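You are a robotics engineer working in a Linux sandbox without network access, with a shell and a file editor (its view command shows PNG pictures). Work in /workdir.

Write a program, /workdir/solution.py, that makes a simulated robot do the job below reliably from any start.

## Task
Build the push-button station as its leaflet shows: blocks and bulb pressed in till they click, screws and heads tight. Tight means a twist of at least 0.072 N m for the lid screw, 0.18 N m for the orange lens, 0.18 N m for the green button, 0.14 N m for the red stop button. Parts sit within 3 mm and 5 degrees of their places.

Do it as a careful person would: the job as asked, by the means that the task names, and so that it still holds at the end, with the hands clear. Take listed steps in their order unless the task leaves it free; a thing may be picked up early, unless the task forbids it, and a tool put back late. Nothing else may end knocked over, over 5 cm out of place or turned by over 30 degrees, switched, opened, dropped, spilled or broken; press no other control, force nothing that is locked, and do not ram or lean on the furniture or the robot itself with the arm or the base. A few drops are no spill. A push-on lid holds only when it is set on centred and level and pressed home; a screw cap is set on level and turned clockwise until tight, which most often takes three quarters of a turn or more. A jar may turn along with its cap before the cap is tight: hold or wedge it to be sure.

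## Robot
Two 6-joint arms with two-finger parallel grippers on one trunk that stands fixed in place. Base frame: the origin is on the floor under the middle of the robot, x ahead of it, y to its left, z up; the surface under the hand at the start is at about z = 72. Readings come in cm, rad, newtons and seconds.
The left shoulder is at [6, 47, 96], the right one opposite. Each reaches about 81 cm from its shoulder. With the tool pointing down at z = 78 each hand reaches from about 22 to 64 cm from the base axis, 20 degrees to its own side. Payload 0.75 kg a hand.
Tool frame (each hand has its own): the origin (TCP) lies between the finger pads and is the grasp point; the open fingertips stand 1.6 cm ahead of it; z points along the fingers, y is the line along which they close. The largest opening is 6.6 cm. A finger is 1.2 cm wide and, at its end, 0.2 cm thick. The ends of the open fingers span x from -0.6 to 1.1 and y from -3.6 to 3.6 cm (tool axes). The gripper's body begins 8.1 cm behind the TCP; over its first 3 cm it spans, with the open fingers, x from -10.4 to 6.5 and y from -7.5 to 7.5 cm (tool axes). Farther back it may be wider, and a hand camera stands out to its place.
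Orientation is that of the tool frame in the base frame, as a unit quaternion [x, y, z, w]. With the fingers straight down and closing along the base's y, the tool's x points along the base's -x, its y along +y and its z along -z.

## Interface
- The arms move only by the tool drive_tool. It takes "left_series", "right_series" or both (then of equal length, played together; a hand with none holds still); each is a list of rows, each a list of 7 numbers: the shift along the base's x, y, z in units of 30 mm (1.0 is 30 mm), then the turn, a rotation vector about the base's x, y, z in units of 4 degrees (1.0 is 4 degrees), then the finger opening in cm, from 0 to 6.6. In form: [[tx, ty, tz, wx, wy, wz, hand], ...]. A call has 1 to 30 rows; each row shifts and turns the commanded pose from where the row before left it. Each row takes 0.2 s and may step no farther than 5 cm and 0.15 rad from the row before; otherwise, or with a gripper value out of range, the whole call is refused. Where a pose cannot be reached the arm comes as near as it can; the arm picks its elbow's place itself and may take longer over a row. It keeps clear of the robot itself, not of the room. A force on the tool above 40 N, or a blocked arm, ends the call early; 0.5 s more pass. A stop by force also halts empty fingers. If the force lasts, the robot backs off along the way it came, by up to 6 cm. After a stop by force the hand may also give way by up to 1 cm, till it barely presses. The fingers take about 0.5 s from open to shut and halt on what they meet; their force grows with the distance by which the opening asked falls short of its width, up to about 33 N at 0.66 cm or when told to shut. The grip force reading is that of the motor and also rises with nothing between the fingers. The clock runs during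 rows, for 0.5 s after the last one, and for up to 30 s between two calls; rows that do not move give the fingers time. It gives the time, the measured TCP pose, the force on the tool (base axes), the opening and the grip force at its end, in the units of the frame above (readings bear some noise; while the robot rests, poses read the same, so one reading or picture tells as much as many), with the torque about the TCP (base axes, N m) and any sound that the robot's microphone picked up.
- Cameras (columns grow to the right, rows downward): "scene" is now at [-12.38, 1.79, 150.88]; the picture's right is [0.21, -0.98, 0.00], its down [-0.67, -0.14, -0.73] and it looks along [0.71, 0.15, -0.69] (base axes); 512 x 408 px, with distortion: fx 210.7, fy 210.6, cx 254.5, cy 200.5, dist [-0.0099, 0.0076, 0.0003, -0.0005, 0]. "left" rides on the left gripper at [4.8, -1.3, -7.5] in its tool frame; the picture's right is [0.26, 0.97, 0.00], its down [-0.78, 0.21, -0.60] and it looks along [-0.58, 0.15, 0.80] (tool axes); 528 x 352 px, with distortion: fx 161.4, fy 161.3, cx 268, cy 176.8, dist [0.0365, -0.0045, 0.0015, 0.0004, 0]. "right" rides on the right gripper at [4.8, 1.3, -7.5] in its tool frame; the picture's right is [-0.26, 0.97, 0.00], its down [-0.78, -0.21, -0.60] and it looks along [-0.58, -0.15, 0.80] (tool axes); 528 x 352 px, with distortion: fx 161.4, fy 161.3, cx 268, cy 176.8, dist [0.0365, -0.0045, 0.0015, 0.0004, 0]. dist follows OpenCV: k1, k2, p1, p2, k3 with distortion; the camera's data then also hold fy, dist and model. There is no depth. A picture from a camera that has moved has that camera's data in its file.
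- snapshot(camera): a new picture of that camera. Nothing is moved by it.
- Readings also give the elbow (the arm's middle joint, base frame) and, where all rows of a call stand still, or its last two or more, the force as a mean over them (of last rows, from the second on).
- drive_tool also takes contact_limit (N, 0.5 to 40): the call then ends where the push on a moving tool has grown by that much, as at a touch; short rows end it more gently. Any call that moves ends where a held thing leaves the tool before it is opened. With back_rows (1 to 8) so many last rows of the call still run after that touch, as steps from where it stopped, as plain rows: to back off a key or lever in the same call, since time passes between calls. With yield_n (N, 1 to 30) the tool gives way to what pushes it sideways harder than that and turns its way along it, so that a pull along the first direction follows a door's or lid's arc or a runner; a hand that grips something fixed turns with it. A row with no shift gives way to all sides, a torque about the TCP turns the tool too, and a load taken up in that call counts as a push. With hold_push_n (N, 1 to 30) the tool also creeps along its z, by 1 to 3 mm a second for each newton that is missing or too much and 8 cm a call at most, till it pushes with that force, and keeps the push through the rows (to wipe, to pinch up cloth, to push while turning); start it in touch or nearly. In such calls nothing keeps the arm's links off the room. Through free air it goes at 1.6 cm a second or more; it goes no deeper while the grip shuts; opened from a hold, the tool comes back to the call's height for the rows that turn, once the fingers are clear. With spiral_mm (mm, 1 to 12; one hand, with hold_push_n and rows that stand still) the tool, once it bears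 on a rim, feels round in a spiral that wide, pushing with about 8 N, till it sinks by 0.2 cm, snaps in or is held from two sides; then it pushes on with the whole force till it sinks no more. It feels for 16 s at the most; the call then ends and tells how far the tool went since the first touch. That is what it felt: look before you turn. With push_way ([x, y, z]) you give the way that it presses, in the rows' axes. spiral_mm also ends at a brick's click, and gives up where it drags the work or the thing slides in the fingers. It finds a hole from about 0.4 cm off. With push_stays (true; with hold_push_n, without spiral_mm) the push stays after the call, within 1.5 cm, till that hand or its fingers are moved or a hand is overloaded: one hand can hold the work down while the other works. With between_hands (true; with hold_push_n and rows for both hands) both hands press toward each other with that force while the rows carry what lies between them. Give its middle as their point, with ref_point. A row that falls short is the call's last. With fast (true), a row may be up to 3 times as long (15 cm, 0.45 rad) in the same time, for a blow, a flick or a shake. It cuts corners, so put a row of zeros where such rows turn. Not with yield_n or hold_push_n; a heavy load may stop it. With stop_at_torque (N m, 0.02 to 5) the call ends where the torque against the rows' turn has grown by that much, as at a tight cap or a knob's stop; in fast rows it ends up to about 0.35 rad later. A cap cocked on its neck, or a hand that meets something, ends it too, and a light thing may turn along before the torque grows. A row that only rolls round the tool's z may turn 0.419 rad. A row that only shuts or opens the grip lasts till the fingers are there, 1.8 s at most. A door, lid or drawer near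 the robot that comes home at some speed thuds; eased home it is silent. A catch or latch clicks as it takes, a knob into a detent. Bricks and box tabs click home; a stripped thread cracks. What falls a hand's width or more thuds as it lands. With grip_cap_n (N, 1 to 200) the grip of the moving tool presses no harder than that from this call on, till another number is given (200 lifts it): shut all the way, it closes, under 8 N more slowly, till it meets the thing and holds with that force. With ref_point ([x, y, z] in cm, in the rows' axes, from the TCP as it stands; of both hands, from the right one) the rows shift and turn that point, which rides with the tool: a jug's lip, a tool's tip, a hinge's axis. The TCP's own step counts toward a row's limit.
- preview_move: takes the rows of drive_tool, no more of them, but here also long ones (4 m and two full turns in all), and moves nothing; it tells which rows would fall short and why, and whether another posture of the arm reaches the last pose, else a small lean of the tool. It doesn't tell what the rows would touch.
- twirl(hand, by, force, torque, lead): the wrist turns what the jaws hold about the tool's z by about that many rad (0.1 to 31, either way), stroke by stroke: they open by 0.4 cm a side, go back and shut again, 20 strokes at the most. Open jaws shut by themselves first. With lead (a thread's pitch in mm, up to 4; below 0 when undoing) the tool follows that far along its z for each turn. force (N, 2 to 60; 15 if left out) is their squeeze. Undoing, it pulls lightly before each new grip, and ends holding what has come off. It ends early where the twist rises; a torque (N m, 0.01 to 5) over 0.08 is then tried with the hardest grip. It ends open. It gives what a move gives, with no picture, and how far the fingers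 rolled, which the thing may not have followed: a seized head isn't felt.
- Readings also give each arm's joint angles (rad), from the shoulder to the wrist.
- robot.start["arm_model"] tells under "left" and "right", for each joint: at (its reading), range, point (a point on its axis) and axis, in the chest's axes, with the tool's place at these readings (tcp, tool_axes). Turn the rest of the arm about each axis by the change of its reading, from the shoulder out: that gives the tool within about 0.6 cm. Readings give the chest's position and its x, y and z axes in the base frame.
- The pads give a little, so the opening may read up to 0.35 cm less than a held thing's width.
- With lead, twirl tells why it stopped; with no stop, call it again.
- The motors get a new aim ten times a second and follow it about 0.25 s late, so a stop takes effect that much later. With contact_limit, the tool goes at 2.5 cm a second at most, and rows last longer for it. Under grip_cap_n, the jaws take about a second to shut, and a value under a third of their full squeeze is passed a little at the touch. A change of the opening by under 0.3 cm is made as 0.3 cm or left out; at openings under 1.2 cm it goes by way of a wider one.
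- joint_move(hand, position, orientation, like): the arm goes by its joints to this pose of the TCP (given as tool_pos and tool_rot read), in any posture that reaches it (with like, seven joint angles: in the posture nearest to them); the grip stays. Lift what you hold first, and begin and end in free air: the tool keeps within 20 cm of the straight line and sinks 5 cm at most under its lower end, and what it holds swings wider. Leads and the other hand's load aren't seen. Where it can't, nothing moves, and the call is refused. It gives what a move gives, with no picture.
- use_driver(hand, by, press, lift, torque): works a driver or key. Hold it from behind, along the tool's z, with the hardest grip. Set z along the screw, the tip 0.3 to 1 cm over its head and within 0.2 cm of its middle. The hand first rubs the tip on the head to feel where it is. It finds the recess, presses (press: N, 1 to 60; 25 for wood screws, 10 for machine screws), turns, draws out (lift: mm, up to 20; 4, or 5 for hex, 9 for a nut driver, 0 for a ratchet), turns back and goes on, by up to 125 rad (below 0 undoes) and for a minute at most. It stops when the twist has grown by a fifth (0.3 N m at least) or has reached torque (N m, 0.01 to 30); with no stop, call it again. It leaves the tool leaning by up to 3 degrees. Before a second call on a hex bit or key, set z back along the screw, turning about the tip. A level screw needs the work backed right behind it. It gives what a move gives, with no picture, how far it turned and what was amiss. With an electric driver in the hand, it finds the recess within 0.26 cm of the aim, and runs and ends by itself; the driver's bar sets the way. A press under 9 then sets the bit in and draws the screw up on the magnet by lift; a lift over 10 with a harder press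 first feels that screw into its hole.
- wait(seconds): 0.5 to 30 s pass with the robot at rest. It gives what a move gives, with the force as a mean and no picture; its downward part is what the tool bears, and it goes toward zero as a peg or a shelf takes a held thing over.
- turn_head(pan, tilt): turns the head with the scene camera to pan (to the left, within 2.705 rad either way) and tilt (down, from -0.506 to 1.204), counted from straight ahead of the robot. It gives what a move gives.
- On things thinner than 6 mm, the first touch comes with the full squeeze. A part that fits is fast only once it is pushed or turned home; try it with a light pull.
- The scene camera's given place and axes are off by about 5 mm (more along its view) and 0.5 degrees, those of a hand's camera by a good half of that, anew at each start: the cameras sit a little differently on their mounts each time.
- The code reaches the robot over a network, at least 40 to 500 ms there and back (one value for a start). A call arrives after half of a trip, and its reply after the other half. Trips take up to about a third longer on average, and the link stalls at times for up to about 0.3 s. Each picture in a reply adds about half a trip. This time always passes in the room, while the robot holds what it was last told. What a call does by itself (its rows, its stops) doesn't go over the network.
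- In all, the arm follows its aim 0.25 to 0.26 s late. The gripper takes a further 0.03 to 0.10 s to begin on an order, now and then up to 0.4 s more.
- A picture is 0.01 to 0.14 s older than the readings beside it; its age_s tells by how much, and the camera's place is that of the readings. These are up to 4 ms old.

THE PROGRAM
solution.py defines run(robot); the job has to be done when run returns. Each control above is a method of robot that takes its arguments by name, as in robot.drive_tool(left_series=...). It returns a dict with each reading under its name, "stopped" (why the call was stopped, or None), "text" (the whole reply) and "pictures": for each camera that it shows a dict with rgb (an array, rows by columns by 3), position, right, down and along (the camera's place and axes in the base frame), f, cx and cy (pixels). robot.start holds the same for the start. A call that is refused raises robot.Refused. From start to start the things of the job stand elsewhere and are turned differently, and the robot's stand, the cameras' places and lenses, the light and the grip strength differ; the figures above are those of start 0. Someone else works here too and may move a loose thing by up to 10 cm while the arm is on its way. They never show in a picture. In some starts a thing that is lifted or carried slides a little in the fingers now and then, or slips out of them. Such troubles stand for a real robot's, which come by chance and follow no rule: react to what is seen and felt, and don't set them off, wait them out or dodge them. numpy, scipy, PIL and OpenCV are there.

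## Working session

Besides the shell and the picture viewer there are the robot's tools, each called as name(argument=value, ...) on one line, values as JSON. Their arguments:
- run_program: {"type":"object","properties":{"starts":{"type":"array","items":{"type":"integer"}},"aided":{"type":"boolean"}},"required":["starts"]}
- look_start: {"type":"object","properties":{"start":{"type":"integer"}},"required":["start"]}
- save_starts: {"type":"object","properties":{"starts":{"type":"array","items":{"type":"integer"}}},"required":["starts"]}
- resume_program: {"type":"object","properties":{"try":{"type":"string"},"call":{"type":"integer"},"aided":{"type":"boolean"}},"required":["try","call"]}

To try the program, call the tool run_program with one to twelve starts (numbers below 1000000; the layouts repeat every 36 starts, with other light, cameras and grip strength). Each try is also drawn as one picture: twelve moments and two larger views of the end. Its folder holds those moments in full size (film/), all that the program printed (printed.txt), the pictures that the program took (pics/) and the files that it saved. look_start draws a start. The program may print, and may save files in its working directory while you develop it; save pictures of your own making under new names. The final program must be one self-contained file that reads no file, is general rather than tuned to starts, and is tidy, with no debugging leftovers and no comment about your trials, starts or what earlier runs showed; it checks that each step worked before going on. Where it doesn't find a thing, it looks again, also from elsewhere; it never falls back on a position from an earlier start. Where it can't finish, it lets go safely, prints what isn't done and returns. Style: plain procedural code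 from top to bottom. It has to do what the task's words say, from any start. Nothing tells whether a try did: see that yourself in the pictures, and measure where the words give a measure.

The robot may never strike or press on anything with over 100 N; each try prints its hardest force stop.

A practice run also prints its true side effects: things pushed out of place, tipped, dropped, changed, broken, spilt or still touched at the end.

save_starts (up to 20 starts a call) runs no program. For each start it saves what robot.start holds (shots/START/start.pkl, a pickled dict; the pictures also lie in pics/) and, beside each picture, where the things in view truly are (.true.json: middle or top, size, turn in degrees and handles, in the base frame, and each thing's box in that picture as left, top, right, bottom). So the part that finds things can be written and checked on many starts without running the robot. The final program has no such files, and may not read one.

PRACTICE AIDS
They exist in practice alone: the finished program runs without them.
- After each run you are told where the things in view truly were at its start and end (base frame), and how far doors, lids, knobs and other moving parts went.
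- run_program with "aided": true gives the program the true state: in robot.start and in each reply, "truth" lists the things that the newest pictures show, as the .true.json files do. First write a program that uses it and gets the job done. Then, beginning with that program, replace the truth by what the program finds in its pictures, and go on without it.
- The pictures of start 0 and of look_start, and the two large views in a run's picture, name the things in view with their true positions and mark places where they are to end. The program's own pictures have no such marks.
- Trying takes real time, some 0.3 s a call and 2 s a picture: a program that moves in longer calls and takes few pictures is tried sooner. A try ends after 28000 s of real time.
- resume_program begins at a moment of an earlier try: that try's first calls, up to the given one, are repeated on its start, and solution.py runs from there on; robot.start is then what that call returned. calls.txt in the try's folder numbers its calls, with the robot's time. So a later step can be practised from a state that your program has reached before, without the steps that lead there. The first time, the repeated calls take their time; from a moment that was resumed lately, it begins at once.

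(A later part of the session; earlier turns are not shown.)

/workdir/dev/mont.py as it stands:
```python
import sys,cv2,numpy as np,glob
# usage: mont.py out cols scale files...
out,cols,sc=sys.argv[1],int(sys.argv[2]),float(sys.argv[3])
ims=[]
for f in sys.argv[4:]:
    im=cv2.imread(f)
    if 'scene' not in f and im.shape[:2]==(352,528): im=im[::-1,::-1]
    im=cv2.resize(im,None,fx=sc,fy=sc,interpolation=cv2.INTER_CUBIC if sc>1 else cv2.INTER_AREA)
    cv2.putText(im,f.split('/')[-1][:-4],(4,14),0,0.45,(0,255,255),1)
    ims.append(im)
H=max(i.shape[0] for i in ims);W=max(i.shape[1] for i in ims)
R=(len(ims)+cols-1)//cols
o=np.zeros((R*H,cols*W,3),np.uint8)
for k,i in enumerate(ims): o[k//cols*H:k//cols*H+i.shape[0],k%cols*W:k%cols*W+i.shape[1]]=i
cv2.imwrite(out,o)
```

View /workdir/v/a.png

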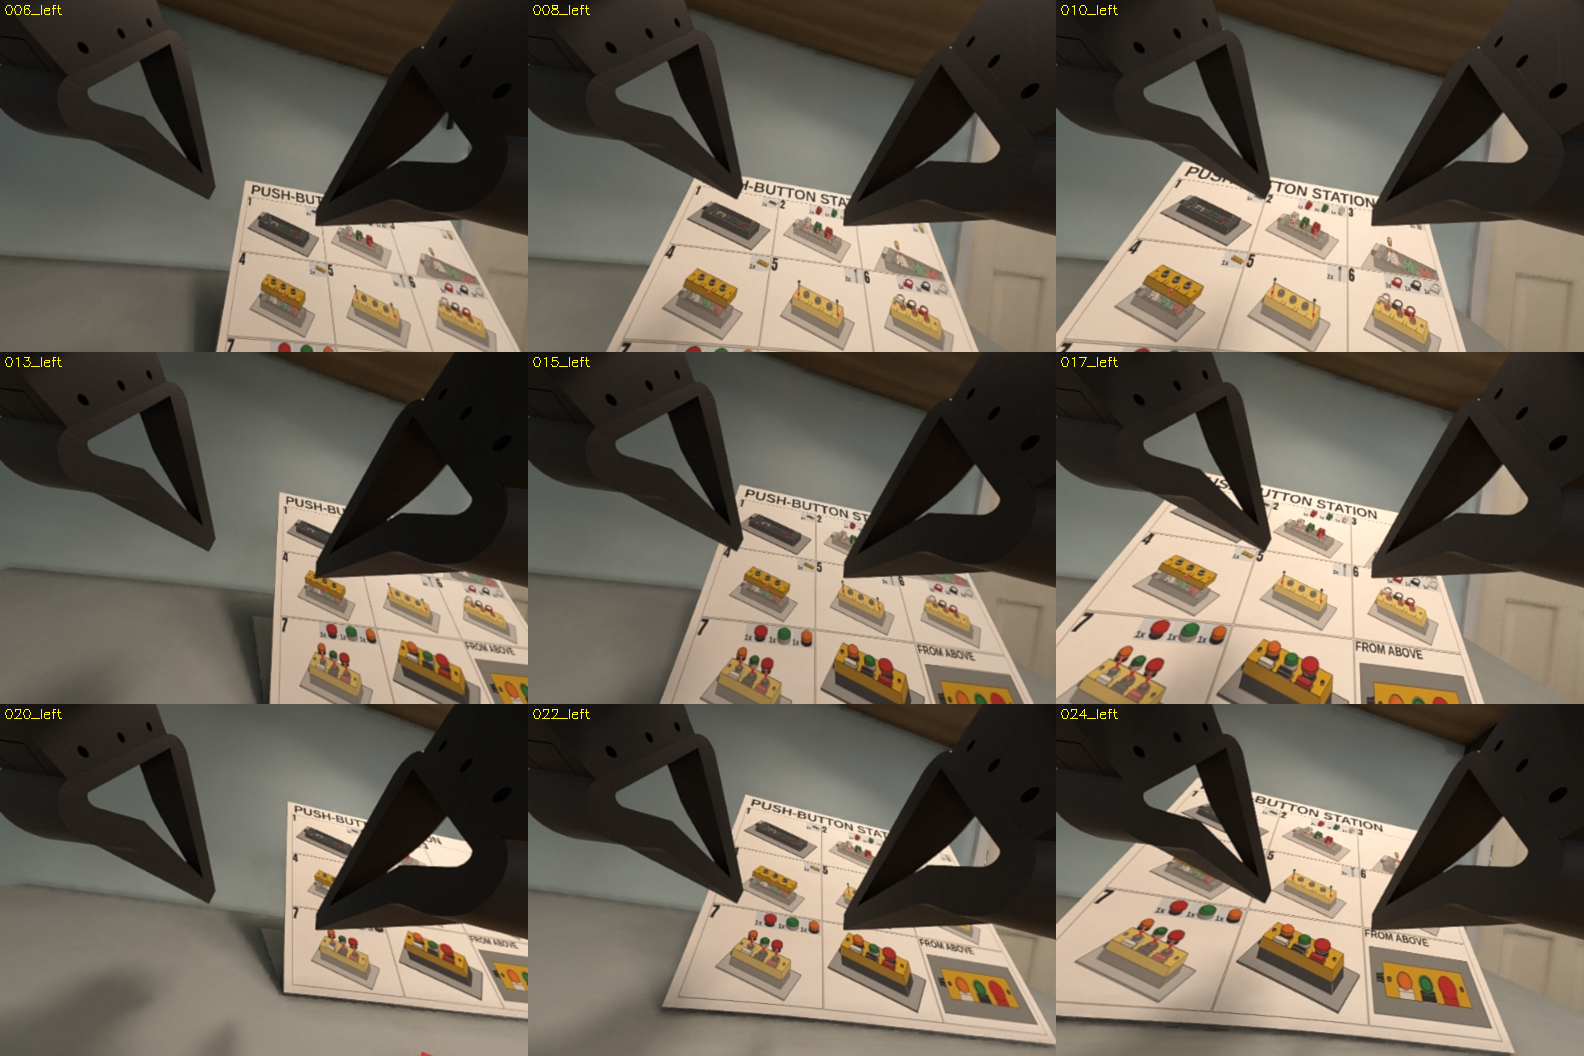

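```bash
cd /workdir; cat > dev/kin.py <<'E'
import numpy as np
from scipy.spatial.transform import Rotation as Rot
SIDE={'left':1.0,'right':-1.0}
UPPER=np.hypot(30.0,5.955); BEND=np.arctan2(5.955,30.0); FORE=30.0; HAND=19.975
LO=np.array([-3.054,-1.815,0.035,-3.054,-1.832,-3.054]);HI=np.array([3.054,1.2217,3.106,3.054,2.199,3.054])
def rx(a): c,s=np.cos(a),np.sin(a); return np.array([[1,0,0],[0,c,-s],[0,s,c]])
def ry(a): c,s=np.cos(a),np.sin(a); return np.array([[c,0,s],[0,1,0],[-s,0,c]])
def rz(a): c,s=np.cos(a),np.sin(a); return np.array([[c,-s,0],[s,c,0],[0,0,1]])
def shoulder(h): return np.array([6.0,47.0*SIDE[h],96.0])
def fk(h,q,full=False):
    m=-SIDE[h]
    A=rz(m*q[0]); B=A@ry(q[1])
    e=shoulder(h)+B@np.array([5.955,0,30.0])
    C=B@ry(q[2]); w=e+C[:,2]*FORE
    D=C@rz(m*q[3]); E=D@ry(q[4]); F=E@rz(m*q[5])
    p=w+F[:,2]*HAND
    if full:
        ax=[np.array([0,0,m]),A[:,1],A[:,1],m*C[:,2],D[:,1],m*F[:,2]]
        pt=[shoulder(h),shoulder(h),e,w,w,w]
        return p,F,np.array(ax),np.array(pt)
    return p,F
def jac(h,q):
    p,F,ax,pt=fk(h,q,True)
    return np.vstack([np.cross(ax,p-pt).T,ax.T])
def ik(h,p,R,flip=False):
    m=-SIDE[h]
    w=np.asarray(p)-R[:,2]*HAND-shoulder(h)
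    d=np.linalg.norm(w)
    if d>UPPER+FORE-0.01: return None
    az=np.arctan2(w[1],w[0]); r=np.hypot(w[0],w[1])
    k=np.arccos(np.clip((d*d-UPPER**2-FORE**2)/(2*UPPER*FORE),-1,1))
    a=np.arctan2(r,w[2])-np.arctan2(FORE*np.sin(k),UPPER+FORE*np.cos(k))
    q1=a-BEND;q2=k+BEND
    M=(rz(az)@ry(q1+q2)).T@R
    s=-1 if flip else 1
    q4=s*np.arccos(np.clip(M[2,2],-1,1)); q3=np.arctan2(s*M[1,2],s*M[0,2]); q5=np.arctan2(s*M[2,1],-s*M[2,0])
    return np.array([m*az,q1,q2,m*q3,q4,m*q5])
def q6(r,h): return np.array(r[h+'_joint angles'])[[0,1,3,4,5,6]]
if __name__=='__main__':
    import pickle
    for s in range(5):
        d=pickle.load(open(f'shots/{s}/start.pkl','rb'))
        for h in SIDE:
            am=d['arm_model'][h]; q=np.array(am['at'])[[0,1,3,4,5,6]]
            p,R=fk(h,q)
            print(np.round(p-[0,0,96]-am['tcp'],3),np.abs(R.T-np.array(am['tool_axes'])).max().round(4),np.abs(ik(h,p,R)-q).max(), np.round(fk(h,q6(d,h))[0]-d[h+'_tool_pos'],2), d['chest position'])
            pic=d['pictures'][h]; Rt=Rot.from_quat(d[h+'_tool_rot']).as_matrix()
            print('   cam',np.round(Rt.T@(pic['position']-d[h+'_tool_pos']),2),np.round(Rt.T@pic['right'],3),np.round(Rt.T@pic['along'],3),pic['f'],pic['fy'],pic['cx'],pic['cy'],pic['dist'])
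E
python3 dev/kin.py
```

```text
[-0.005 -0.001 -0.   ] 0.0009 6.661338147750939e-16 [-0.01 -0.01 -0.05] [-0.01, -0.01, 96.0]
   cam [ 4.9  -1.34 -7.42] [ 0.258  0.966 -0.   ] [-0.576  0.154  0.803] 161.4 161.3 268.0 176.8 [ 0.0365 -0.0045  0.0015  0.0004  0.    ]
[-0.004  0.005  0.006] 0.0008 2.220446049250313e-16 [-0.05  0.    0.01] [-0.01, -0.01, 96.0]
   cam [ 4.83  1.17 -7.51] [-0.256  0.967 -0.001] [-0.577 -0.152  0.803] 161.4 161.3 268.0 176.8 [ 0.0365 -0.0045  0.0015  0.0004  0.    ]
[-0.004  0.002  0.003] 0.0008 2.220446049250313e-16 [ 0.01 -0.02  0.02] [-0.0, -0.0, 95.99]
   cam [ 4.92 -1.36 -7.43] [0.255 0.967 0.001] [-0.577  0.151  0.802] 161.4 161.3 268.0 176.8 [ 0.0365 -0.0045  0.0015  0.0004  0.    ]
[-0.006  0.001  0.001] 0.0009 2.220446049250313e-16 [ 0.02 -0.04  0.  ] [-0.0, -0.0, 95.99]
   cam [ 4.87  1.16 -7.48] [-0.257  0.966  0.   ] [-0.578 -0.154  0.802] 161.4 161.3 268.0 176.8 [ 0.0365 -0.0045  0.0015  0.0004  0.    ]
[-0.011  0.002  0.002] 0.0009 4.440892098500626e-16 [ 0.03 -0.01 -0.  ] [-0.0, 0.0, 96.0]
   cam [ 4.89 -1.35 -7.44] [ 0.256  0.967 -0.002] [-0.576  0.154  0.802] 161.4 161.3 268.0 176.8 [ 0.0365 -0.0045  0.0015  0.0004  0.    ]
[-0.007  0.002 -0.003] 0.0008 3.3306690738754696e-16 [-0.01  0.   -0.  ] [-0.0, 0.0, 96.0]
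   cam [ 4.88  1.14 -7.49] [-0.256  0.967 -0.001] [-0.577 -0.151  0.803] 161.4 161.3 268.0 176.8 [ 0.0365 -0.0045  0.0015  0.0004  0.    ]
[-0.008  0.004  0.001] 0.0008 6.661338147750939e-16 [0.   0.01 0.04] [0.0, -0.0, 96.01]
   cam [ 4.94 -1.34 -7.42] [ 0.256  0.967 -0.001] [-0.577  0.153  0.802] 161.4 161.3 268.0 176.8 [ 0.0365 -0.0045  0.0015  0.0004  0.    ]
[-0.009  0.002 -0.001] 0.0008 4.440892098500626e-16 [-0.04  0.01  0.03] [0.0, -0.0, 96.01]
   cam [ 4.89  1.14 -7.45] [-0.256  0.967 -0.   ] [-0.577 -0.153  0.802] 161.4 161.3 268.0 176.8 [ 0.0365 -0.0045  0.0015  0.0004  0.    ]
[-0.01   0.001  0.008] 0.0008 2.220446049250313e-16 [-0.05 -0.03 -0.02] [-0.01, 0.0, 96.0]
   cam [ 4.95 -1.35 -7.45] [0.258 0.966 0.002] [-0.576  0.152  0.803] 161.4 161.3 268.0 176.8 [ 0.0365 -0.0045  0.0015  0.0004  0.    ]
[-0.01   0.002  0.003] 0.0009 6.661338147750939e-16 [-0.04  0.01 -0.03] [-0.01, 0.0, 96.0]
   cam [ 4.86  1.14 -7.47] [-0.255  0.967  0.001] [-0.577 -0.152  0.803] 161.4 161.3 268.0 176.8 [ 0.0365 -0.0045  0.0015  0.0004  0.    ]
```

```bash
cd /workdir; cat > dev/ex.py <<'E'
import numpy as np, pickle, time, sys
from scipy.spatial.transform import Rotation as Rot
from kin import *
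DOWN=np.diag([-1.,1,-1])
def ori(yaw=0,tilt=0,roll=0):
    "yaw: azimuth the camera faces; tilt: fingers lean toward that azimuth"
    return rz(np.radians(yaw))@ry(-np.radians(tilt))@DOWN@rz(np.radians(roll))
class X:
    def __init__(s,robot):
        s.robot=robot; s.r=robot.start; s.log=[]; s.g={h:6.6 for h in SIDE}
    def pose(s,h): return np.array(s.r[h+'_tool_pos']),fk(h,q6(s.r,h))[1]
    def rel(s,h,d,w=(0,0,0),g=None,step=3,still=0,**kw):
        if g is not None: s.g[h]=g
        d=np.array(d,float);w=np.array(w,float)
        n=int(max(1,np.ceil(max(np.linalg.norm(d)/step,np.linalg.norm(w)/0.13))))
        rows=[list(d/n/3)+list(np.degrees(w)/n/4)+[s.g[h]]]*n+[[0]*6+[s.g[h]]]*still
        for i in range(0,len(rows),30):
            s.r=s.robot.drive_tool(**{h+'_series':rows[i:i+30]},**kw)
            if s.r['stopped']: print('STOP',s.r['stopped']); break
        return s.r
    def go(s,h,p,R,g=None,**kw):
        q=ik(h,p,R)
        if q is None or (q<LO).any() or (q>HI).any(): print('unreachable',h,np.round(p,1),q); return None
        p0,R0=s.pose(h)
        r=s.rel(h,np.array(p)-p0,Rot.from_matrix(R@R0.T).as_rotvec(),g,**kw)
        p1,R1=s.pose(h)
        print('go',h,np.round(p,1),'err',np.round(p1-p,2),np.round(np.degrees(Rot.from_matrix(R1@R.T).as_rotvec()),1),r[h+'_wrist_force'])
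        return r
    def snap(s,h,tag=''):
        r=s.robot.snapshot(camera=h); r=dict(r); r['state']={k:v for k,v in s.r.items() if k not in('pictures','truth')}; r['tag']=tag; r['cam']=h; s.log.append(r); return r
    def save(s): pickle.dump(s.log,open('log.pkl','wb'))
E
cat > solution.py <<'E'
import sys; sys.path.insert(0,'/workdir/dev')
from ex import *
def run(robot):
    x=X(robot)
    x.go('right',[30,-30,100],ori())
    # leaflet
    for h,ys,yaw in(('left',(11,-1),-20),('right',(-15,),20)):
        x.go(h,[55,ys[0],97],ori(yaw,40))
        for (px,pz,t) in((74.0,95,66),(68.5,87,52),(63.5,80,42)):
            for y in ys:
                if x.go(h,[px,y,pz],ori(yaw if abs(y)>5 else -35,t if abs(y)>5 else t+15)): x.snap(h,'leaf')
        x.go(h,[45,25*SIDE[h],100],ori(0,10))
    print(x.log[-1].keys())
    def around(h,p,views,tag):
        for yaw,t,up in views:
            R=ori(yaw,t)
            if x.go(h,np.array(p)+[0,0,up],R,still=2): x.snap(h,tag)
    around('left',[43.3,22.5,76],[(-60,0,3),(0,0,3),(60,0,3),(-120,0,3),(-90,25,3)],'lamp')
    around('left',[42.6,29,74],[(0,0,3),(-90,0,5)],'black')
    around('left',[42.6,35.5,74],[(0,0,2),(0,25,2),(-90,25,2),(-170,10,2)],'redp')
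    around('left',[53.8,38.9,74],[(0,0,2),(-90,10,2)],'whitep')
    x.go('left',[40,33,85],ori(0,0))
    around('left',[31,31.1,74],[(0,0,1.5),(-90,0,1.5),(-90,25,1.5)],'bulb')
    x.go('left',[40,20,88],ori(0,0))
    around('left',[33,7.3,77],[(0,0,3),(0,0,8),(-90,0,4),(-45,25,4),(-170,0,4)],'lid')
    around('left',[45.3,5,77],[(0,0,3),(0,0,8),(-90,0,4),(-45,25,4),(0,25,4),(-170,0,4)],'case')
    around('left',[56,11.3,76],[(-30,15,4),(-80,15,4)],'redb')
    around('left',[54.7,2.6,75],[(-40,25,4)],'greenb')
    x.go('left',[40,30,100],ori(0,0))
    x.go('right',[40,-15,90],ori(0,0))
    around('right',[42.3,-14,77],[(0,0,3),(0,25,3),(90,0,3),(45,35,3)],'screw')
    around('right',[50.3,-20,76],[(0,0,4),(0,25,4),(90,0,4)],'driver')
    around('right',[50.3,-11,76],[(0,0,4),(0,25,4),(90,0,4)],'tip')
    x.go('right',[35,-18,88],ori(0,0))
    around('right',[26.5,-17.6,76],[(0,0,3),(45,35,3)],'stop')
    around('right',[30.1,-29.6,75],[(0,0,3),(45,35,3)],'green')
    around('right',[38.7,-33.4,76],[(0,0,3),(0,35,3),(-70,20,3)],'lens')
    x.go('right',[40,-30,100],ori(0,0))
    x.snap('scene')
    x.save()
E
```

```text
(no output)
```

run_program(starts=[7], aided=true)

```text
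start 7: the program ran to its end; ended at 186 s after 120 calls; force stops 0; side effects: none; picture: runs/005_start7/film.png
truly, at the start (base frame, cm): station lid middle [33.0, 7.3, 74.8], turned 83.0 degrees; white legend plate middle [53.8, 38.9, 73.3], turned 160.0 degrees; black legend plate middle [42.6, 29.0, 73.3], turned -90.0 degrees; red legend plate middle [42.6, 35.5, 73.3], turned -90.0 degrees; white lamp block middle [43.3, 22.5, 74.5], turned -90.0 degrees; green switch block middle [55.7, 1.6, 73.8], turned 165.0 degrees; red switch block middle [58.0, 11.3, 73.8], turned 0.0 degrees; pilot bulb middle [31.0, 31.1, 73.5], turned -8.0 degrees; lid screw middle [42.3, -11.8, 74.9], turned -90.0 degrees; lid screw middle [42.3, -16.2, 74.9], turned -90.0 degrees; orange lens middle [38.7, -33.4, 73.8], turned -96.0 degrees; green button middle [30.1, -29.6, 73.8], turned 162.0 degrees; red stop button middle [26.5, -17.6, 74.3], turned -2.0 degrees; station case middle [45.3, 5.0, 74.8], turned -90.0 degrees; button kit board middle [41.3, 5.0, 73.6], turned -90.0 degrees; red screwdriver middle [50.3, -19.5, 74.4], turned 90.0 degrees
truly, at the end (base frame, cm): station lid middle [33.0, 7.3, 74.8], turned 83.0 degrees; white legend plate middle [53.7, 39.0, 73.3], turned 161.0 degrees; black legend plate middle [42.6, 29.0, 73.3], turned -90.0 degrees; red legend plate middle [42.6, 35.5, 73.3], turned -90.0 degrees; white lamp block middle [43.3, 22.5, 74.5], turned -90.0 degrees; green switch block middle [55.7, 1.6, 73.8], turned 165.0 degrees; red switch block middle [58.0, 11.3, 73.8], turned 0.0 degrees; orange lens middle [38.7, -33.4, 73.8], turned -96.0 degrees; green button middle [30.1, -29.6, 73.8], turned 162.0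 degrees; red stop button middle [26.5, -17.6, 74.3], turned -2.0 degrees; station case middle [45.3, 5.0, 74.8], turned -90.0 degrees; button kit board middle [41.3, 5.0, 73.6], turned -90.0 degrees; red screwdriver middle [50.3, -19.5, 74.4], turned 90.0 degrees; button station leaflet middle [75.6, -2.5, 85.3], turned -93.0 degrees
4, 0.5]
go left [45.3  5.  85. ] err [-6.    0.85 -2.41] [ -5.9   1.6 -80.2] [-0.8, 2.9, 0.2]
go left [45.3  5.  81. ] err [-3.95  0.74  0.93] [-3.1  4.8  7.6] [-1.4, 3.6, 0.1]
go left [45.3  5.  81. ] err [-0.95  0.23 -0.84] [  4.4   5.7 -10.3] [3.0, -3.0, -2.0]
go left [45.3  5.  81. ] err [-0.84  0.39 -0.77] [  0.9   6.9 -52.8] [3.0, -2.6, -1.2]
go left [45.3  5.  81. ] err [0.28 0.29 0.98] [-2.9  5.5  0.6] [-5.1, 4.4, 0.6]
go left [56.  11.3 80. ] err [-1.91 -1.13 -0.55] [  1.3   5.2 -23.7] [2.5, -2.5, -1.2]
go left [56.  11.3 80. ] err [0.21 0.28 0.77] [ 0.1 -0.4  0.4] [-5.2, 2.5, 0.6]
go left [54.7  2.6 79. ] err [0.54 1.43 0.66] [-0.8  1.5 -7.6] [0.0, -0.1, 0.1]
go left [ 40  30 100] err [ 12.59 -21.96 -18.76] [-10.8 -17.2 -39.7] [3.9, -1.9, -2.0]
go right [ 40 -15  90] err [ 0.05 -0.28  1.11] [ 0.5 -1.6 -0.6] [-2.2, -2.5, 0.0]
go right [ 42.3 -14.   80. ] err [-0.64  0.12 -0.06] [-0.   0.4  0.3] [-2.6, -2.1, 1.0]
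go right [ 42.3 -14.   80. ] err [ 0.53 -0.3  -0.78] [-0.7  0.3 -0.2] [2.9, 1.7, -0.5]
go right [ 42.3 -14.   80. ] err [-0.41  0.28  0.77] [ 0.3  2.5 -0.6] [-3.3, -2.0, 1.6]
go right [ 42.3 -14.   80. ] err [ 0.41 -0.27 -0.75] [-1.4  0.1 -0.2] [2.6, 0.1, -2.6]
go right [ 50.3 -20.   80. ] err [-0.42  0.33  0.62] [-0.9 -1.1  0.4] [-3.2, -1.6, 1.0]
go right [ 50.3 -20.   80. ] err [ 0.29 -0.29 -0.96] [-0.4  1.  -0.6] [3.9, 0.9, -1.3]
go right [ 50.3 -20.   80. ] err [-0.25  0.21  0.83] [ 1.2  2.5 -0.5] [-2.3, -0.9, 1.4]
go right [ 50.3 -11.   80. ] err [ 0.41 -0.23 -0.07] [-2.3  0.7  0.5] [-3.1, -3.3, 1.2]
go right [ 50.3 -11.   80. ] err [-0.13  0.   -1.1 ] [-0.4  0.5  0.1] [3.3, 2.9, -1.4]
go right [ 50.3 -11.   80. ] err [-0.31  0.4   1.06] [ 1.1  2.4 -0.6] [-4.6, -4.8, 0.7]
go right [ 35 -18  88] err [ 0.76 -0.17 -0.21] [-2.1  0.4  0.5] [2.6, 1.9, -0.6]
go right [ 26.5 -17.6  79. ] err [0.06 0.19 0.99] [ 0.6 -1.1 -0.2] [-0.2, 0.9, 0.3]
go right [ 26.5 -17.6  79. ] err [-0.33  0.05 -0.25] [-1.7  4.  -3.9] [0.7, 2.1, -0.3]
go right [ 30.1 -29.6  78. ] err [-0.45 -0.2   0.28] [-0.6 -0.6  0.6] [-1.7, -0.9, 0.8]
go right [ 30.1 -29.6  78. ] err [0.6  0.41 0.23] [ 1.1  0.4 -0. ] [0.0, 1.1, 1.5]
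go right [ 38.7 -33.4  79. ] err [-6.07  2.44 -1.22] [  9.8 -21.3  29.3] [-0.5, 0.3, -0.1]
go right [ 38.7 -33.4  79. ] err [-5.08  1.91 -1.03] [ 0.  11.5 26.8] [0.2, 0.2, -0.7]
go right [ 38.7 -33.4  79. ] err [-5.03  1.65 -1.07] [ 1.6 -4.8 94. ] [0.3, -1.4, -0.8]
go right [ 40 -30 100] err [ -6.43  -1.72 -21.94] [  7.5 -22.4  22.9] [0.0, -1.1, -1.1]
```

```bash
cd /workdir; cut -c1-200 runs/005_start7/printed.txt | head -48; python3 -c "
import pickle
L=pickle.load(open('runs/005_start7/log.pkl','rb'))
for i,r in enumerate(L):
    t=r['state']['text'].split('clock:')[0]
    if t: print(i,r['tag'],t[:400], r['state'].get(r['cam']+'_joint angles'))
"
```

```text
go right [ 30 -30 100] err [0.08 0.32 0.5 ] [ 0.5 -0.   0. ] [0.2, 1.3, 0.6]
go left [55 11 97] err [-0.6   0.12 -0.63] [-0.1  1.2 -0.1] [-2.2, 1.4, -0.8]
go left [74. 11. 95.] err [ 0.4  -0.16 -0.73] [ 0.3  0.3 -0.4] [-3.8, 4.2, 0.8]
unreachable left [74. -1. 95.] None
go left [68.5 11.  87. ] err [ 0.05  0.26 -1.11] [ 0.6 -0.2  0.4] [4.1, -3.2, -1.7]
unreachable left [68.5 -1.  87. ] [ 0.66832065  1.32918078  0.32809894 -0.16894558  0.31979148  0.18300097]
go left [63.5 11.  80. ] err [-0.11  0.05  0.53] [ 0.1 -0.1  0.1] [3.5, -2.8, -2.1]
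go left [63.5 -1.  80. ] err [-0.2   0.04  0.81] [-0.8  0.1 -0.2] [-3.3, 3.4, 1.5]
go left [ 45.  25. 100.] err [ 0.53 -0.5   0.29] [ 0.6 -0.5 -0.4] [1.9, -1.2, -0.3]
go right [ 55 -15  97] err [-0.68 -0.29 -0.84] [-0.1  1.2  0.6] [-2.8, -1.7, 0.4]
go right [ 74. -15.  95.] err [ 0.29  0.17 -0.66] [0.  0.2 0.1] [-4.4, -2.1, 0.6]
go right [ 68.5 -15.   87. ] err [ 0.21 -0.52 -1.14] [-0.2  0.1 -0.2] [4.1, 1.1, -1.3]
go right [ 63.5 -15.   80. ] err [-0.23 -0.08  0.29] [-0.2 -0.1 -0.1] [1.9, 1.5, -1.6]
go right [ 45. -25. 100.] err [0.29 0.44 0.96] [-0.7 -0.4  0.3] [-0.1, 0.0, -2.6]
dict_keys(['stopped', 'text', 'taken', 'truth', 'pictures', 'state', 'tag', 'cam'])
go left [43.3 22.5 79. ] err [0.03 0.34 1.28] [-1.7  0.2  1.1] [1.0, -0.3, 0.8]
go left [43.3 22.5 79. ] err [-0.52  0.25 -0.39] [ 0.9  0.8 -0.6] [-2.1, 2.3, 1.0]
go left [43.3 22.5 79. ] err [-0.01 -0.06 -0.02] [ 1.2  0.1 -0.4] [-3.2, 2.5, 1.3]
go left [43.3 22.5 79. ] err [-0.04 -0.09 -0.17] [1.4 2.4 0.7] [-3.0, 0.7, -0.5]
go left [43.3 22.5 79. ] err [ 0.11 -0.33 -0.51] [ 0.7 -0.   0.2] [2.6, -2.5, -1.5]
go left [42.6 29.  77. ] err [-0.17  0.07  0.75] [ 1.8  0.2 -1.4] [-1.7, 0.6, 1.4]
go left [42.6 29.  79. ] err [-0.36  0.13 -0.95] [0.  2.6 1. ] [-0.9, 0.1, -1.3]
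go left [42.6 35.5 76. ] err [ 0.7 -0.4  0.8] [ 2.4  0.1 -0.5] [1.7, -0.4, -0.8]
go left [42.6 35.5 76. ] err [ 0.05  0.4  -0.16] [0.3 0.2 0.2] [2.3, -0.5, -1.0]
go left [42.6 35.5 76. ] err [-0.38 -0.35  0.34] [-1.   1.6  0.1] [-2.4, -0.7, 0.6]
go left [42.6 35.5 76. ] err [0.06 0.25 0.04] [-0.5  1.5  0.5] [-1.6, 0.4, 0.9]
go left [53.8 38.9 76. ] err [-1.56 -0.91 -0.19] [ -4.7   1.9 -19.1] [-2.3, 0.2, 0.7]
go left [53.8 38.9 76. ] err [ 0.09  0.23 -0.13] [-0.9  0.3  0.2] [-3.8, -0.1, 0.4]
go left [40 33 85] err [ 4.63  1.98 -3.13] [ -4.4  -1.5 -27.1] [1.8, 0.6, -2.0]
go left [31.  31.1 75.5] err [9.83 2.67 4.74] [ -4.2  -1.2 -19.3] [2.0, -0.9, -1.0]
go left [31.  31.1 75.5] err [0.23 0.23 0.46] [-2.9  0.7  1.1] [0.9, -0.6, -0.7]
go left [31.  31.1 75.5] err [ 0.24 -0.21  0.39] [ 2.2 -2.3 -1.2] [1.1, 0.0, 0.9]
go left [40 20 88] err [-3.83  4.75 -5.06] [ -6.2  -6.6 -34.1] [-1.1, 1.4, 0.5]
go left [33.   7.3 80. ] err [ 3.16 17.32  2.81] [ -6.5  -6.2 -33.7] [-1.6, 0.9, 0.5]
go left [33.   7.3 85. ] err [ 3.15 17.19 -2.11] [ -6.8  -5.9 -33.4] [-0.7, 1.0, 0.5]
go left [33.   7.3 81. ] err [ 0.06  0.89 -0.14] [-3.3  3.9  4.7] [-1.7, 1.7, 0.3]
go left [33.   7.3 81. ] err [ 0.46  0.41 -0.79] [  7.6   7.5 -18.1] [2.3, -1.9, -1.4]
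go left [33.   7.3 81. ] err [-0.14  0.1   0.54] [-2.4  4.7 -0.3] [-2.4, 2.7, 1.1]
go left [45.3  5.  80. ] err [-9.92  1.66  1.12] [  -7.     0.2 -130.2] [-1.3, 3.4, 0.5]
go left [45.3  5.  85. ] err [-6.    0.85 -2.41] [ -5.9   1.6 -80.2] [-0.8, 2.9, 0.2]
go left [45.3  5.  81. ] err [-3.95  0.74  0.93] [-3.1  4.8  7.6] [-1.4, 3.6, 0.1]
go left [45.3  5.  81. ] err [-0.95  0.23 -0.84] [  4.4   5.7 -10.3] [3.0, -3.0, -2.0]
go left [45.3  5.  81. ] err [-0.84  0.39 -0.77] [  0.9   6.9 -52.8] [3.0, -2.6, -1.2]
go left [45.3  5.  81. ] err [0.28 0.29 0.98] [-2.9  5.5  0.6] [-5.1, 4.4, 0.6]
go left [56.  11.3 80. ] err [-1.91 -1.13 -0.55] [  1.3   5.2 -23.7] [2.5, -2.5, -1.2]
go left [56.  11.3 80. ] err [0.21 0.28 0.77] [ 0.1 -0.4  0.4] [-5.2, 2.5, 0.6]
go left [54.7  2.6 79. ] err [0.54 1.43 0.66] [-0.8  1.5 -7.6] [0.0, -0.1, 0.1]
go left [ 40  30 100] err [ 12.59 -21.96 -18.76] [-10.8 -17.2 -39.7] [3.9, -1.9, -2.0]
```

```bash
cd /workdir; python3 -c "
import pickle
L=pickle.load(open('runs/005_start7/log.pkl','rb'))
for i,r in enumerate(L):
    t=r['state']['text'].split('head pan')[1].split('\n',1)[1:]
    if t: print(i,r['tag'],t, r['state'].get(r['cam']+'_joint angles'))
print(L[18]['state']['text'])
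"; cd runs/005_start7/pics; F=($(ls *.png | grep -v 000_)); cd /workdir; P=runs/005_start7/pics/; python3 dev/mont.py v/a.png 2 1.6 $(for i in 0 1 2 3 4 5 6; do echo $P${F[$i]}; done)
```

```text
clock: 75.2
left_tool_pos: [52.24, 37.99, 75.81]
left_tool_rot: [0.165, 0.985, -0.041, -0.016]
left_wrist_force: [-2.3, 0.2, 0.7]
left_moment: [-0.13, 0.08, 0.11]
left_finger_gap: 6.59
left_gripper_force: 0.1
left_joint angles: [0.159, 0.726, 0.0, 1.522, -3.04, -0.93, 2.904]
left_elbow: [30.1, 43.2, 114.51]
left hand out of reach, approached as far as the arm can: row 21 (row 21: joint 4 at its end (1 is at the shoulder); short by 0.3 cm and 0.087 rad)
right_tool_pos: [45.21, -24.57, 101.01]
right_tool_rot: [-0.003, 0.996, -0.006, 0.089]
right_wrist_force: [0.9, -0.8, -1.1]
right_moment: [0.0, -0.01, 0.02]
right_finger_gap: 6.59
right_gripper_force: 0.0
right_joint angles: [0.565, 0.223, 0.0, 1.457, -0.108, 1.318, 0.579]
right_elbow: [16.51, -40.31, 123.9]
left joints allow a turn about the tool's z of: [5.934, 0.0]
chest position: [0.01, 0.0, 96.0]
chest axes: [[1.0, 0.0, 0.0], [0.0, 1.0, 0.0], [0.0, 0.0, 1.0]]
head pan, tilt: [0.086, 0.913]
```

View /workdir/v/a.png

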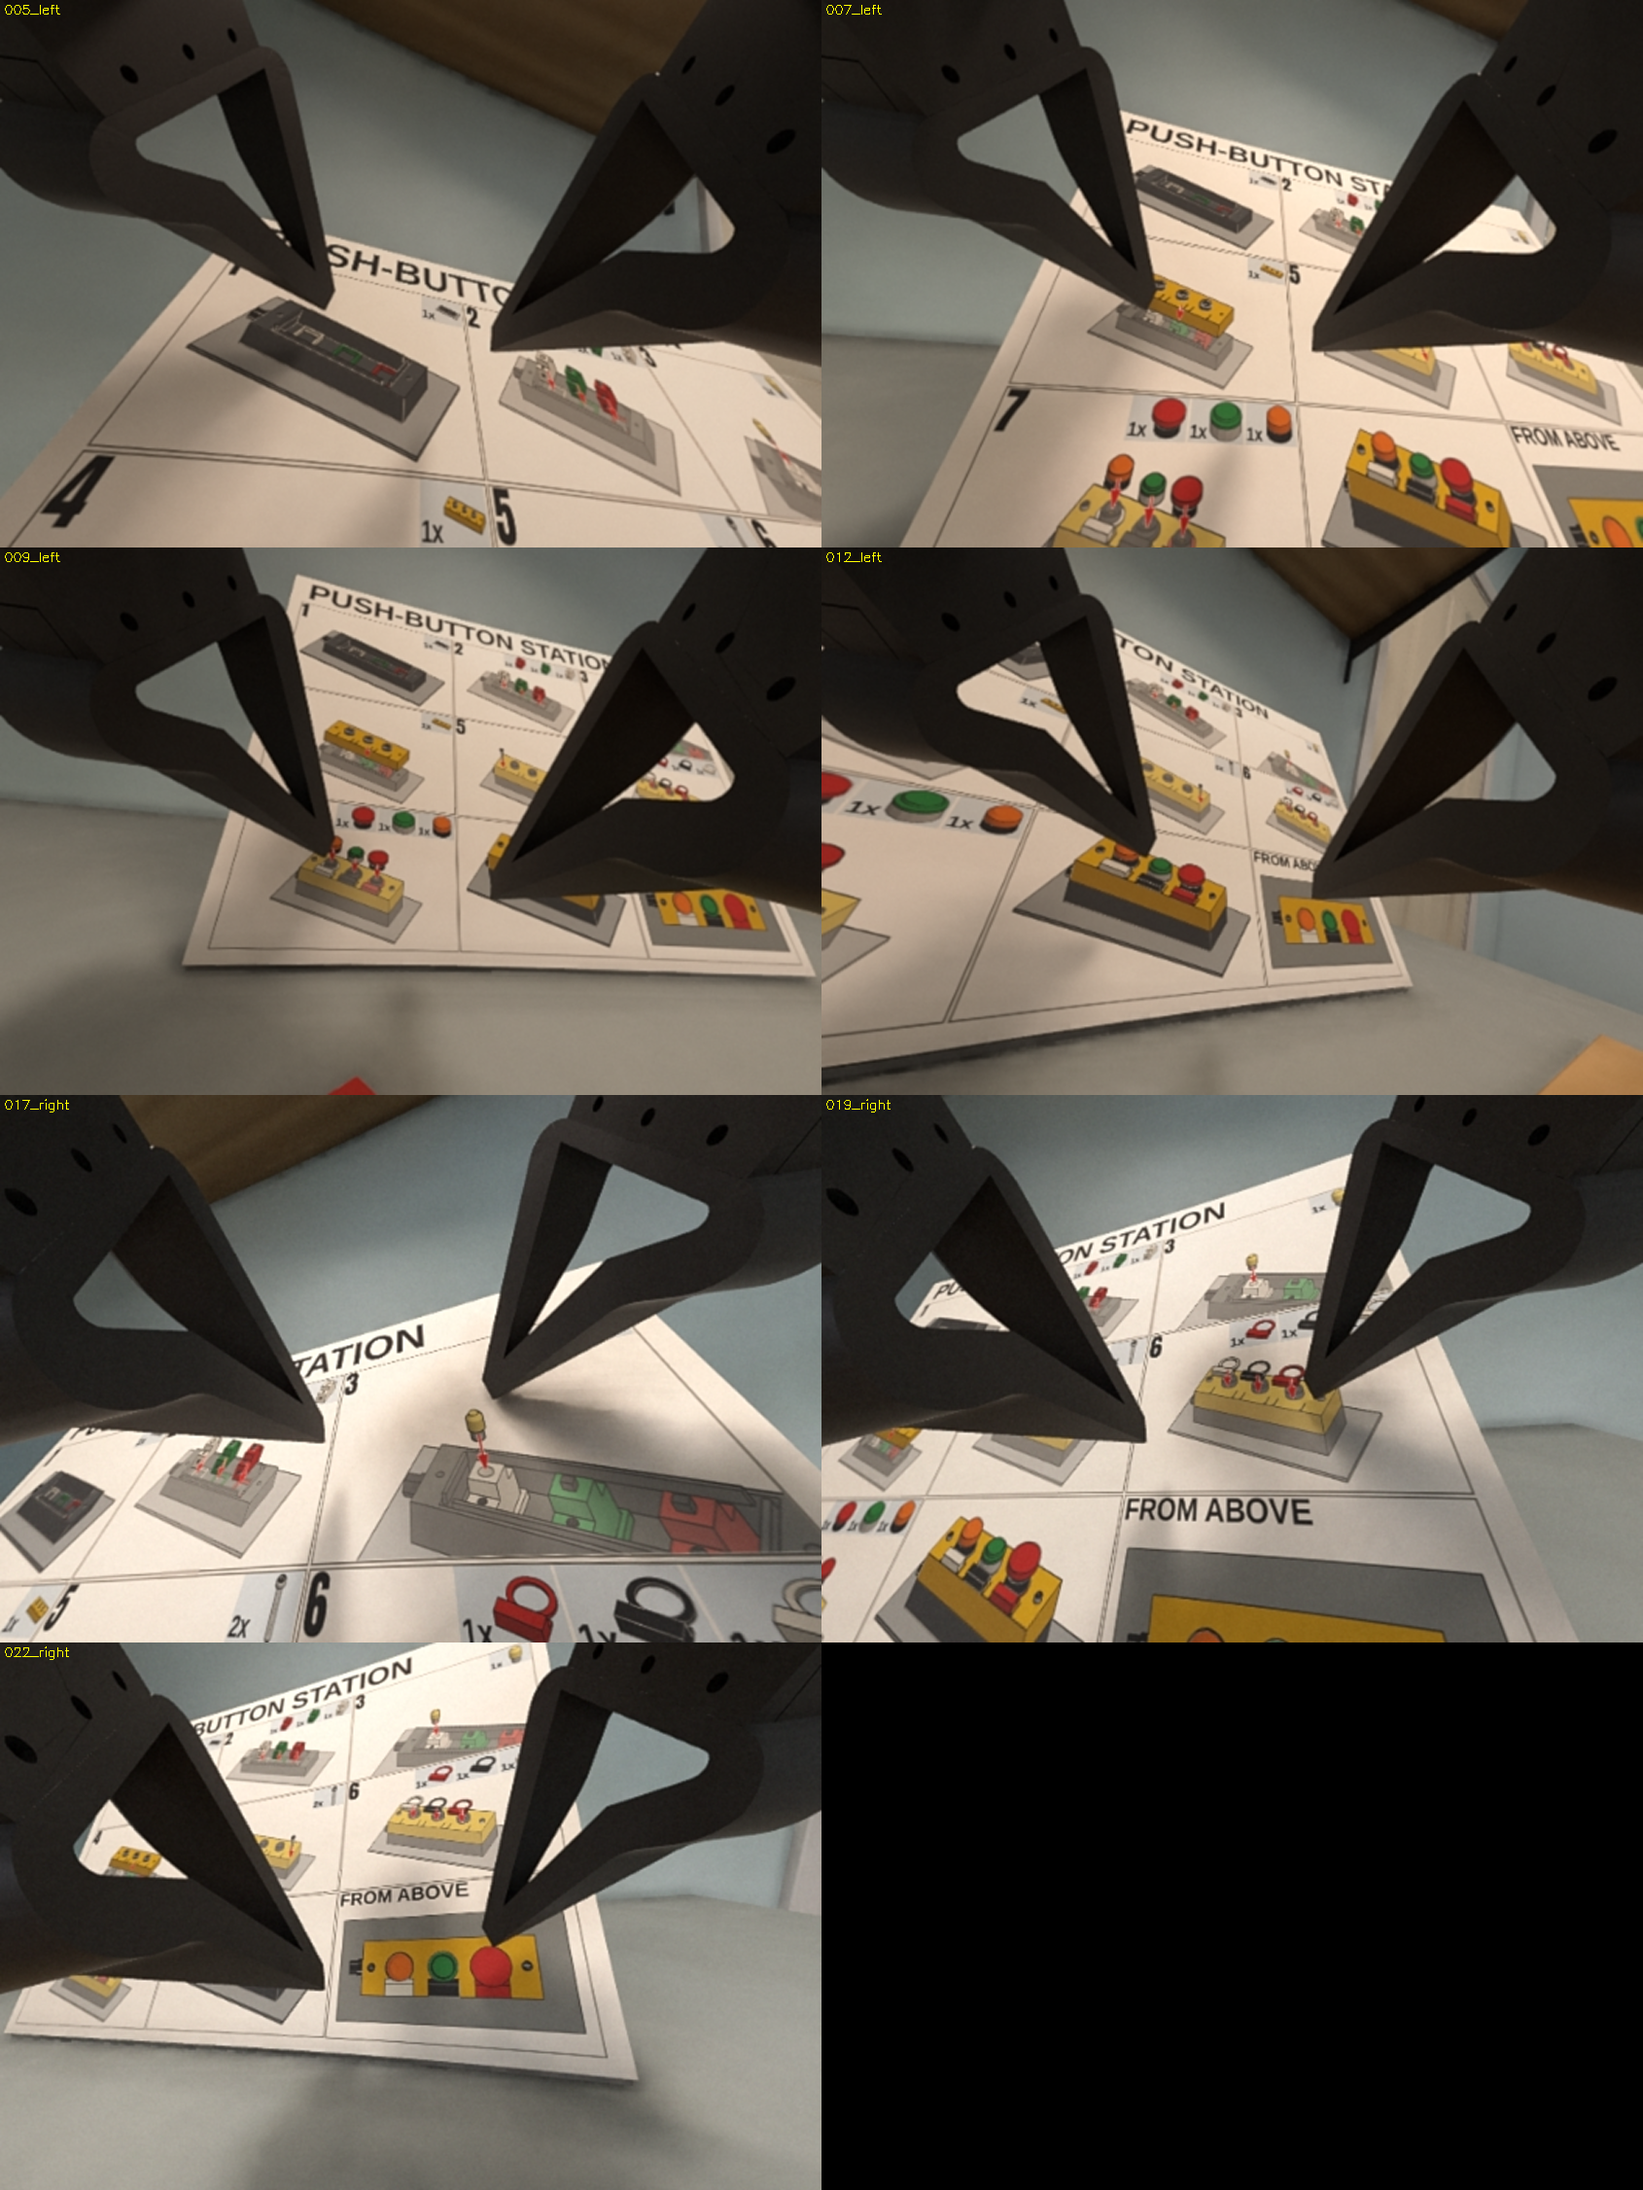

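```bash
cd /workdir; cat > dev/show.py <<'E'
import sys,cv2,numpy as np,pickle
# show.py log.pkl out cols scale x0,y0,x1,y1 idx...   (crop in the upright picture)
L=pickle.load(open(sys.argv[1],'rb')); out,cols,sc=sys.argv[2],int(sys.argv[3]),float(sys.argv[4])
x0,y0,x1,y1=map(int,sys.argv[5].split(','))
idx=[]
for a in sys.argv[6:]:
    if '-' in a: i,j=a.split('-'); idx+=range(int(i),int(j)+1)
    elif a.isdigit(): idx.append(int(a))
    else: idx+=[i for i,r in enumerate(L) if r['tag']==a]
ims=[]
for i in idx:
    r=L[i]; im=r['pictures'][r['cam']]['rgb'][...,::-1]
    if r['cam']!='scene': im=im[::-1,::-1]
    im=cv2.resize(im[y0:y1,x0:x1],None,fx=sc,fy=sc,interpolation=cv2.INTER_CUBIC)
    im=(255*(im/255.)**0.75).astype(np.uint8)
    cv2.putText(im,f"{i} {r['tag']}",(4,14),0,0.45,(0,255,255),1); ims.append(im)
H=max(i.shape[0] for i in ims);W=max(i.shape[1] for i in ims);R=(len(ims)+cols-1)//cols
o=np.zeros((R*H,cols*W,3),np.uint8)
for k,i in enumerate(ims): o[k//cols*H:k//cols*H+i.shape[0],k%cols*W:k%cols*W+i.shape[1]]=i
cv2.imwrite(out,o)
E
python3 dev/show.py runs/005_start7/log.pkl v/a.png 4 2.2 170,150,350,290 7-24
```

```text
(no output)
```

View /workdir/v/a.png

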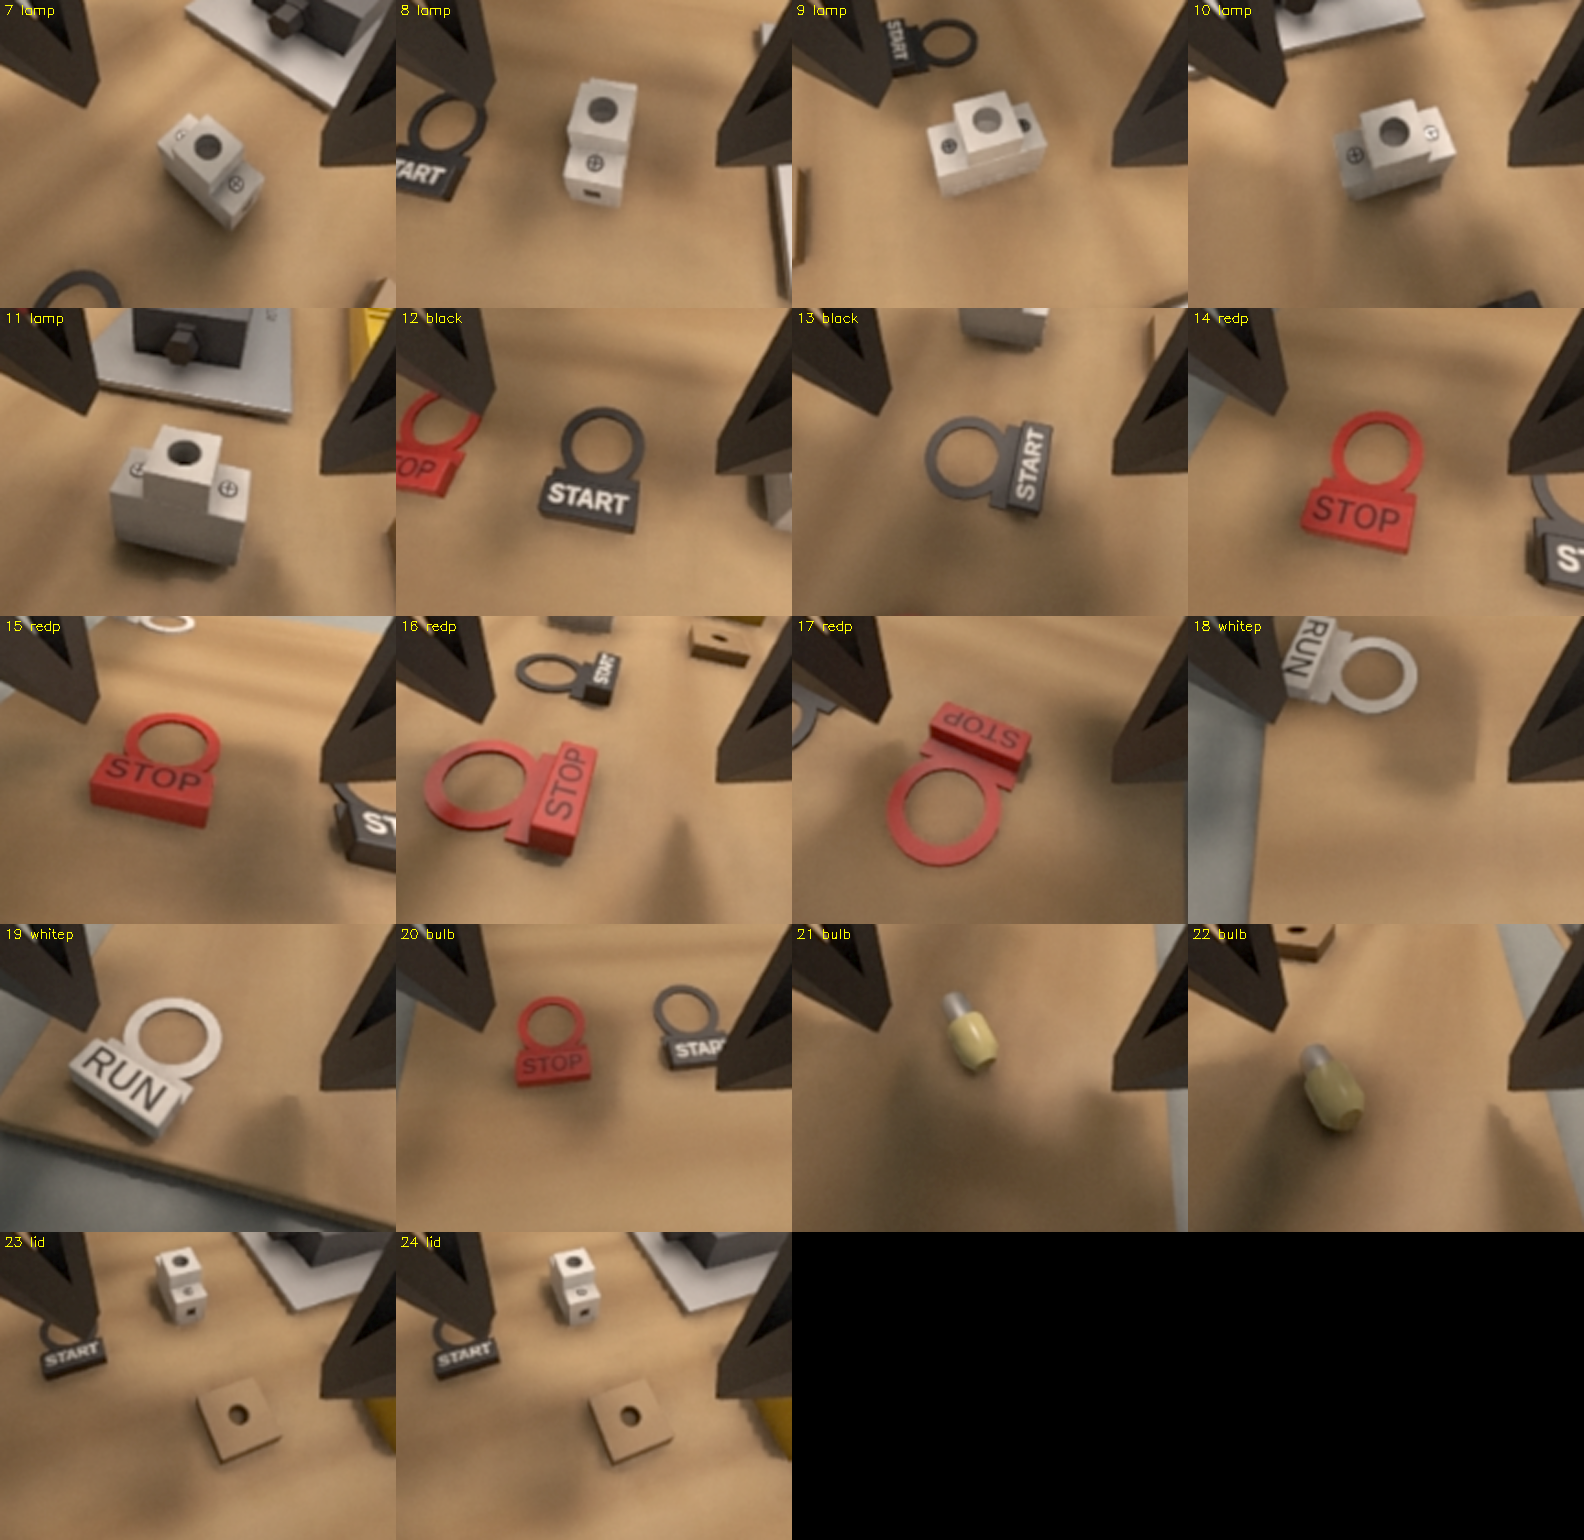

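```bash
cd /workdir; python3 dev/show.py runs/005_start7/log.pkl v/a.png 2 2 70,100,470,352 25 26 27 30 31 32 33 36; python3 dev/show.py runs/005_start7/log.pkl v/b.png 4 2 170,150,370,290 34 35 37-50
```

```text
(no output)
```

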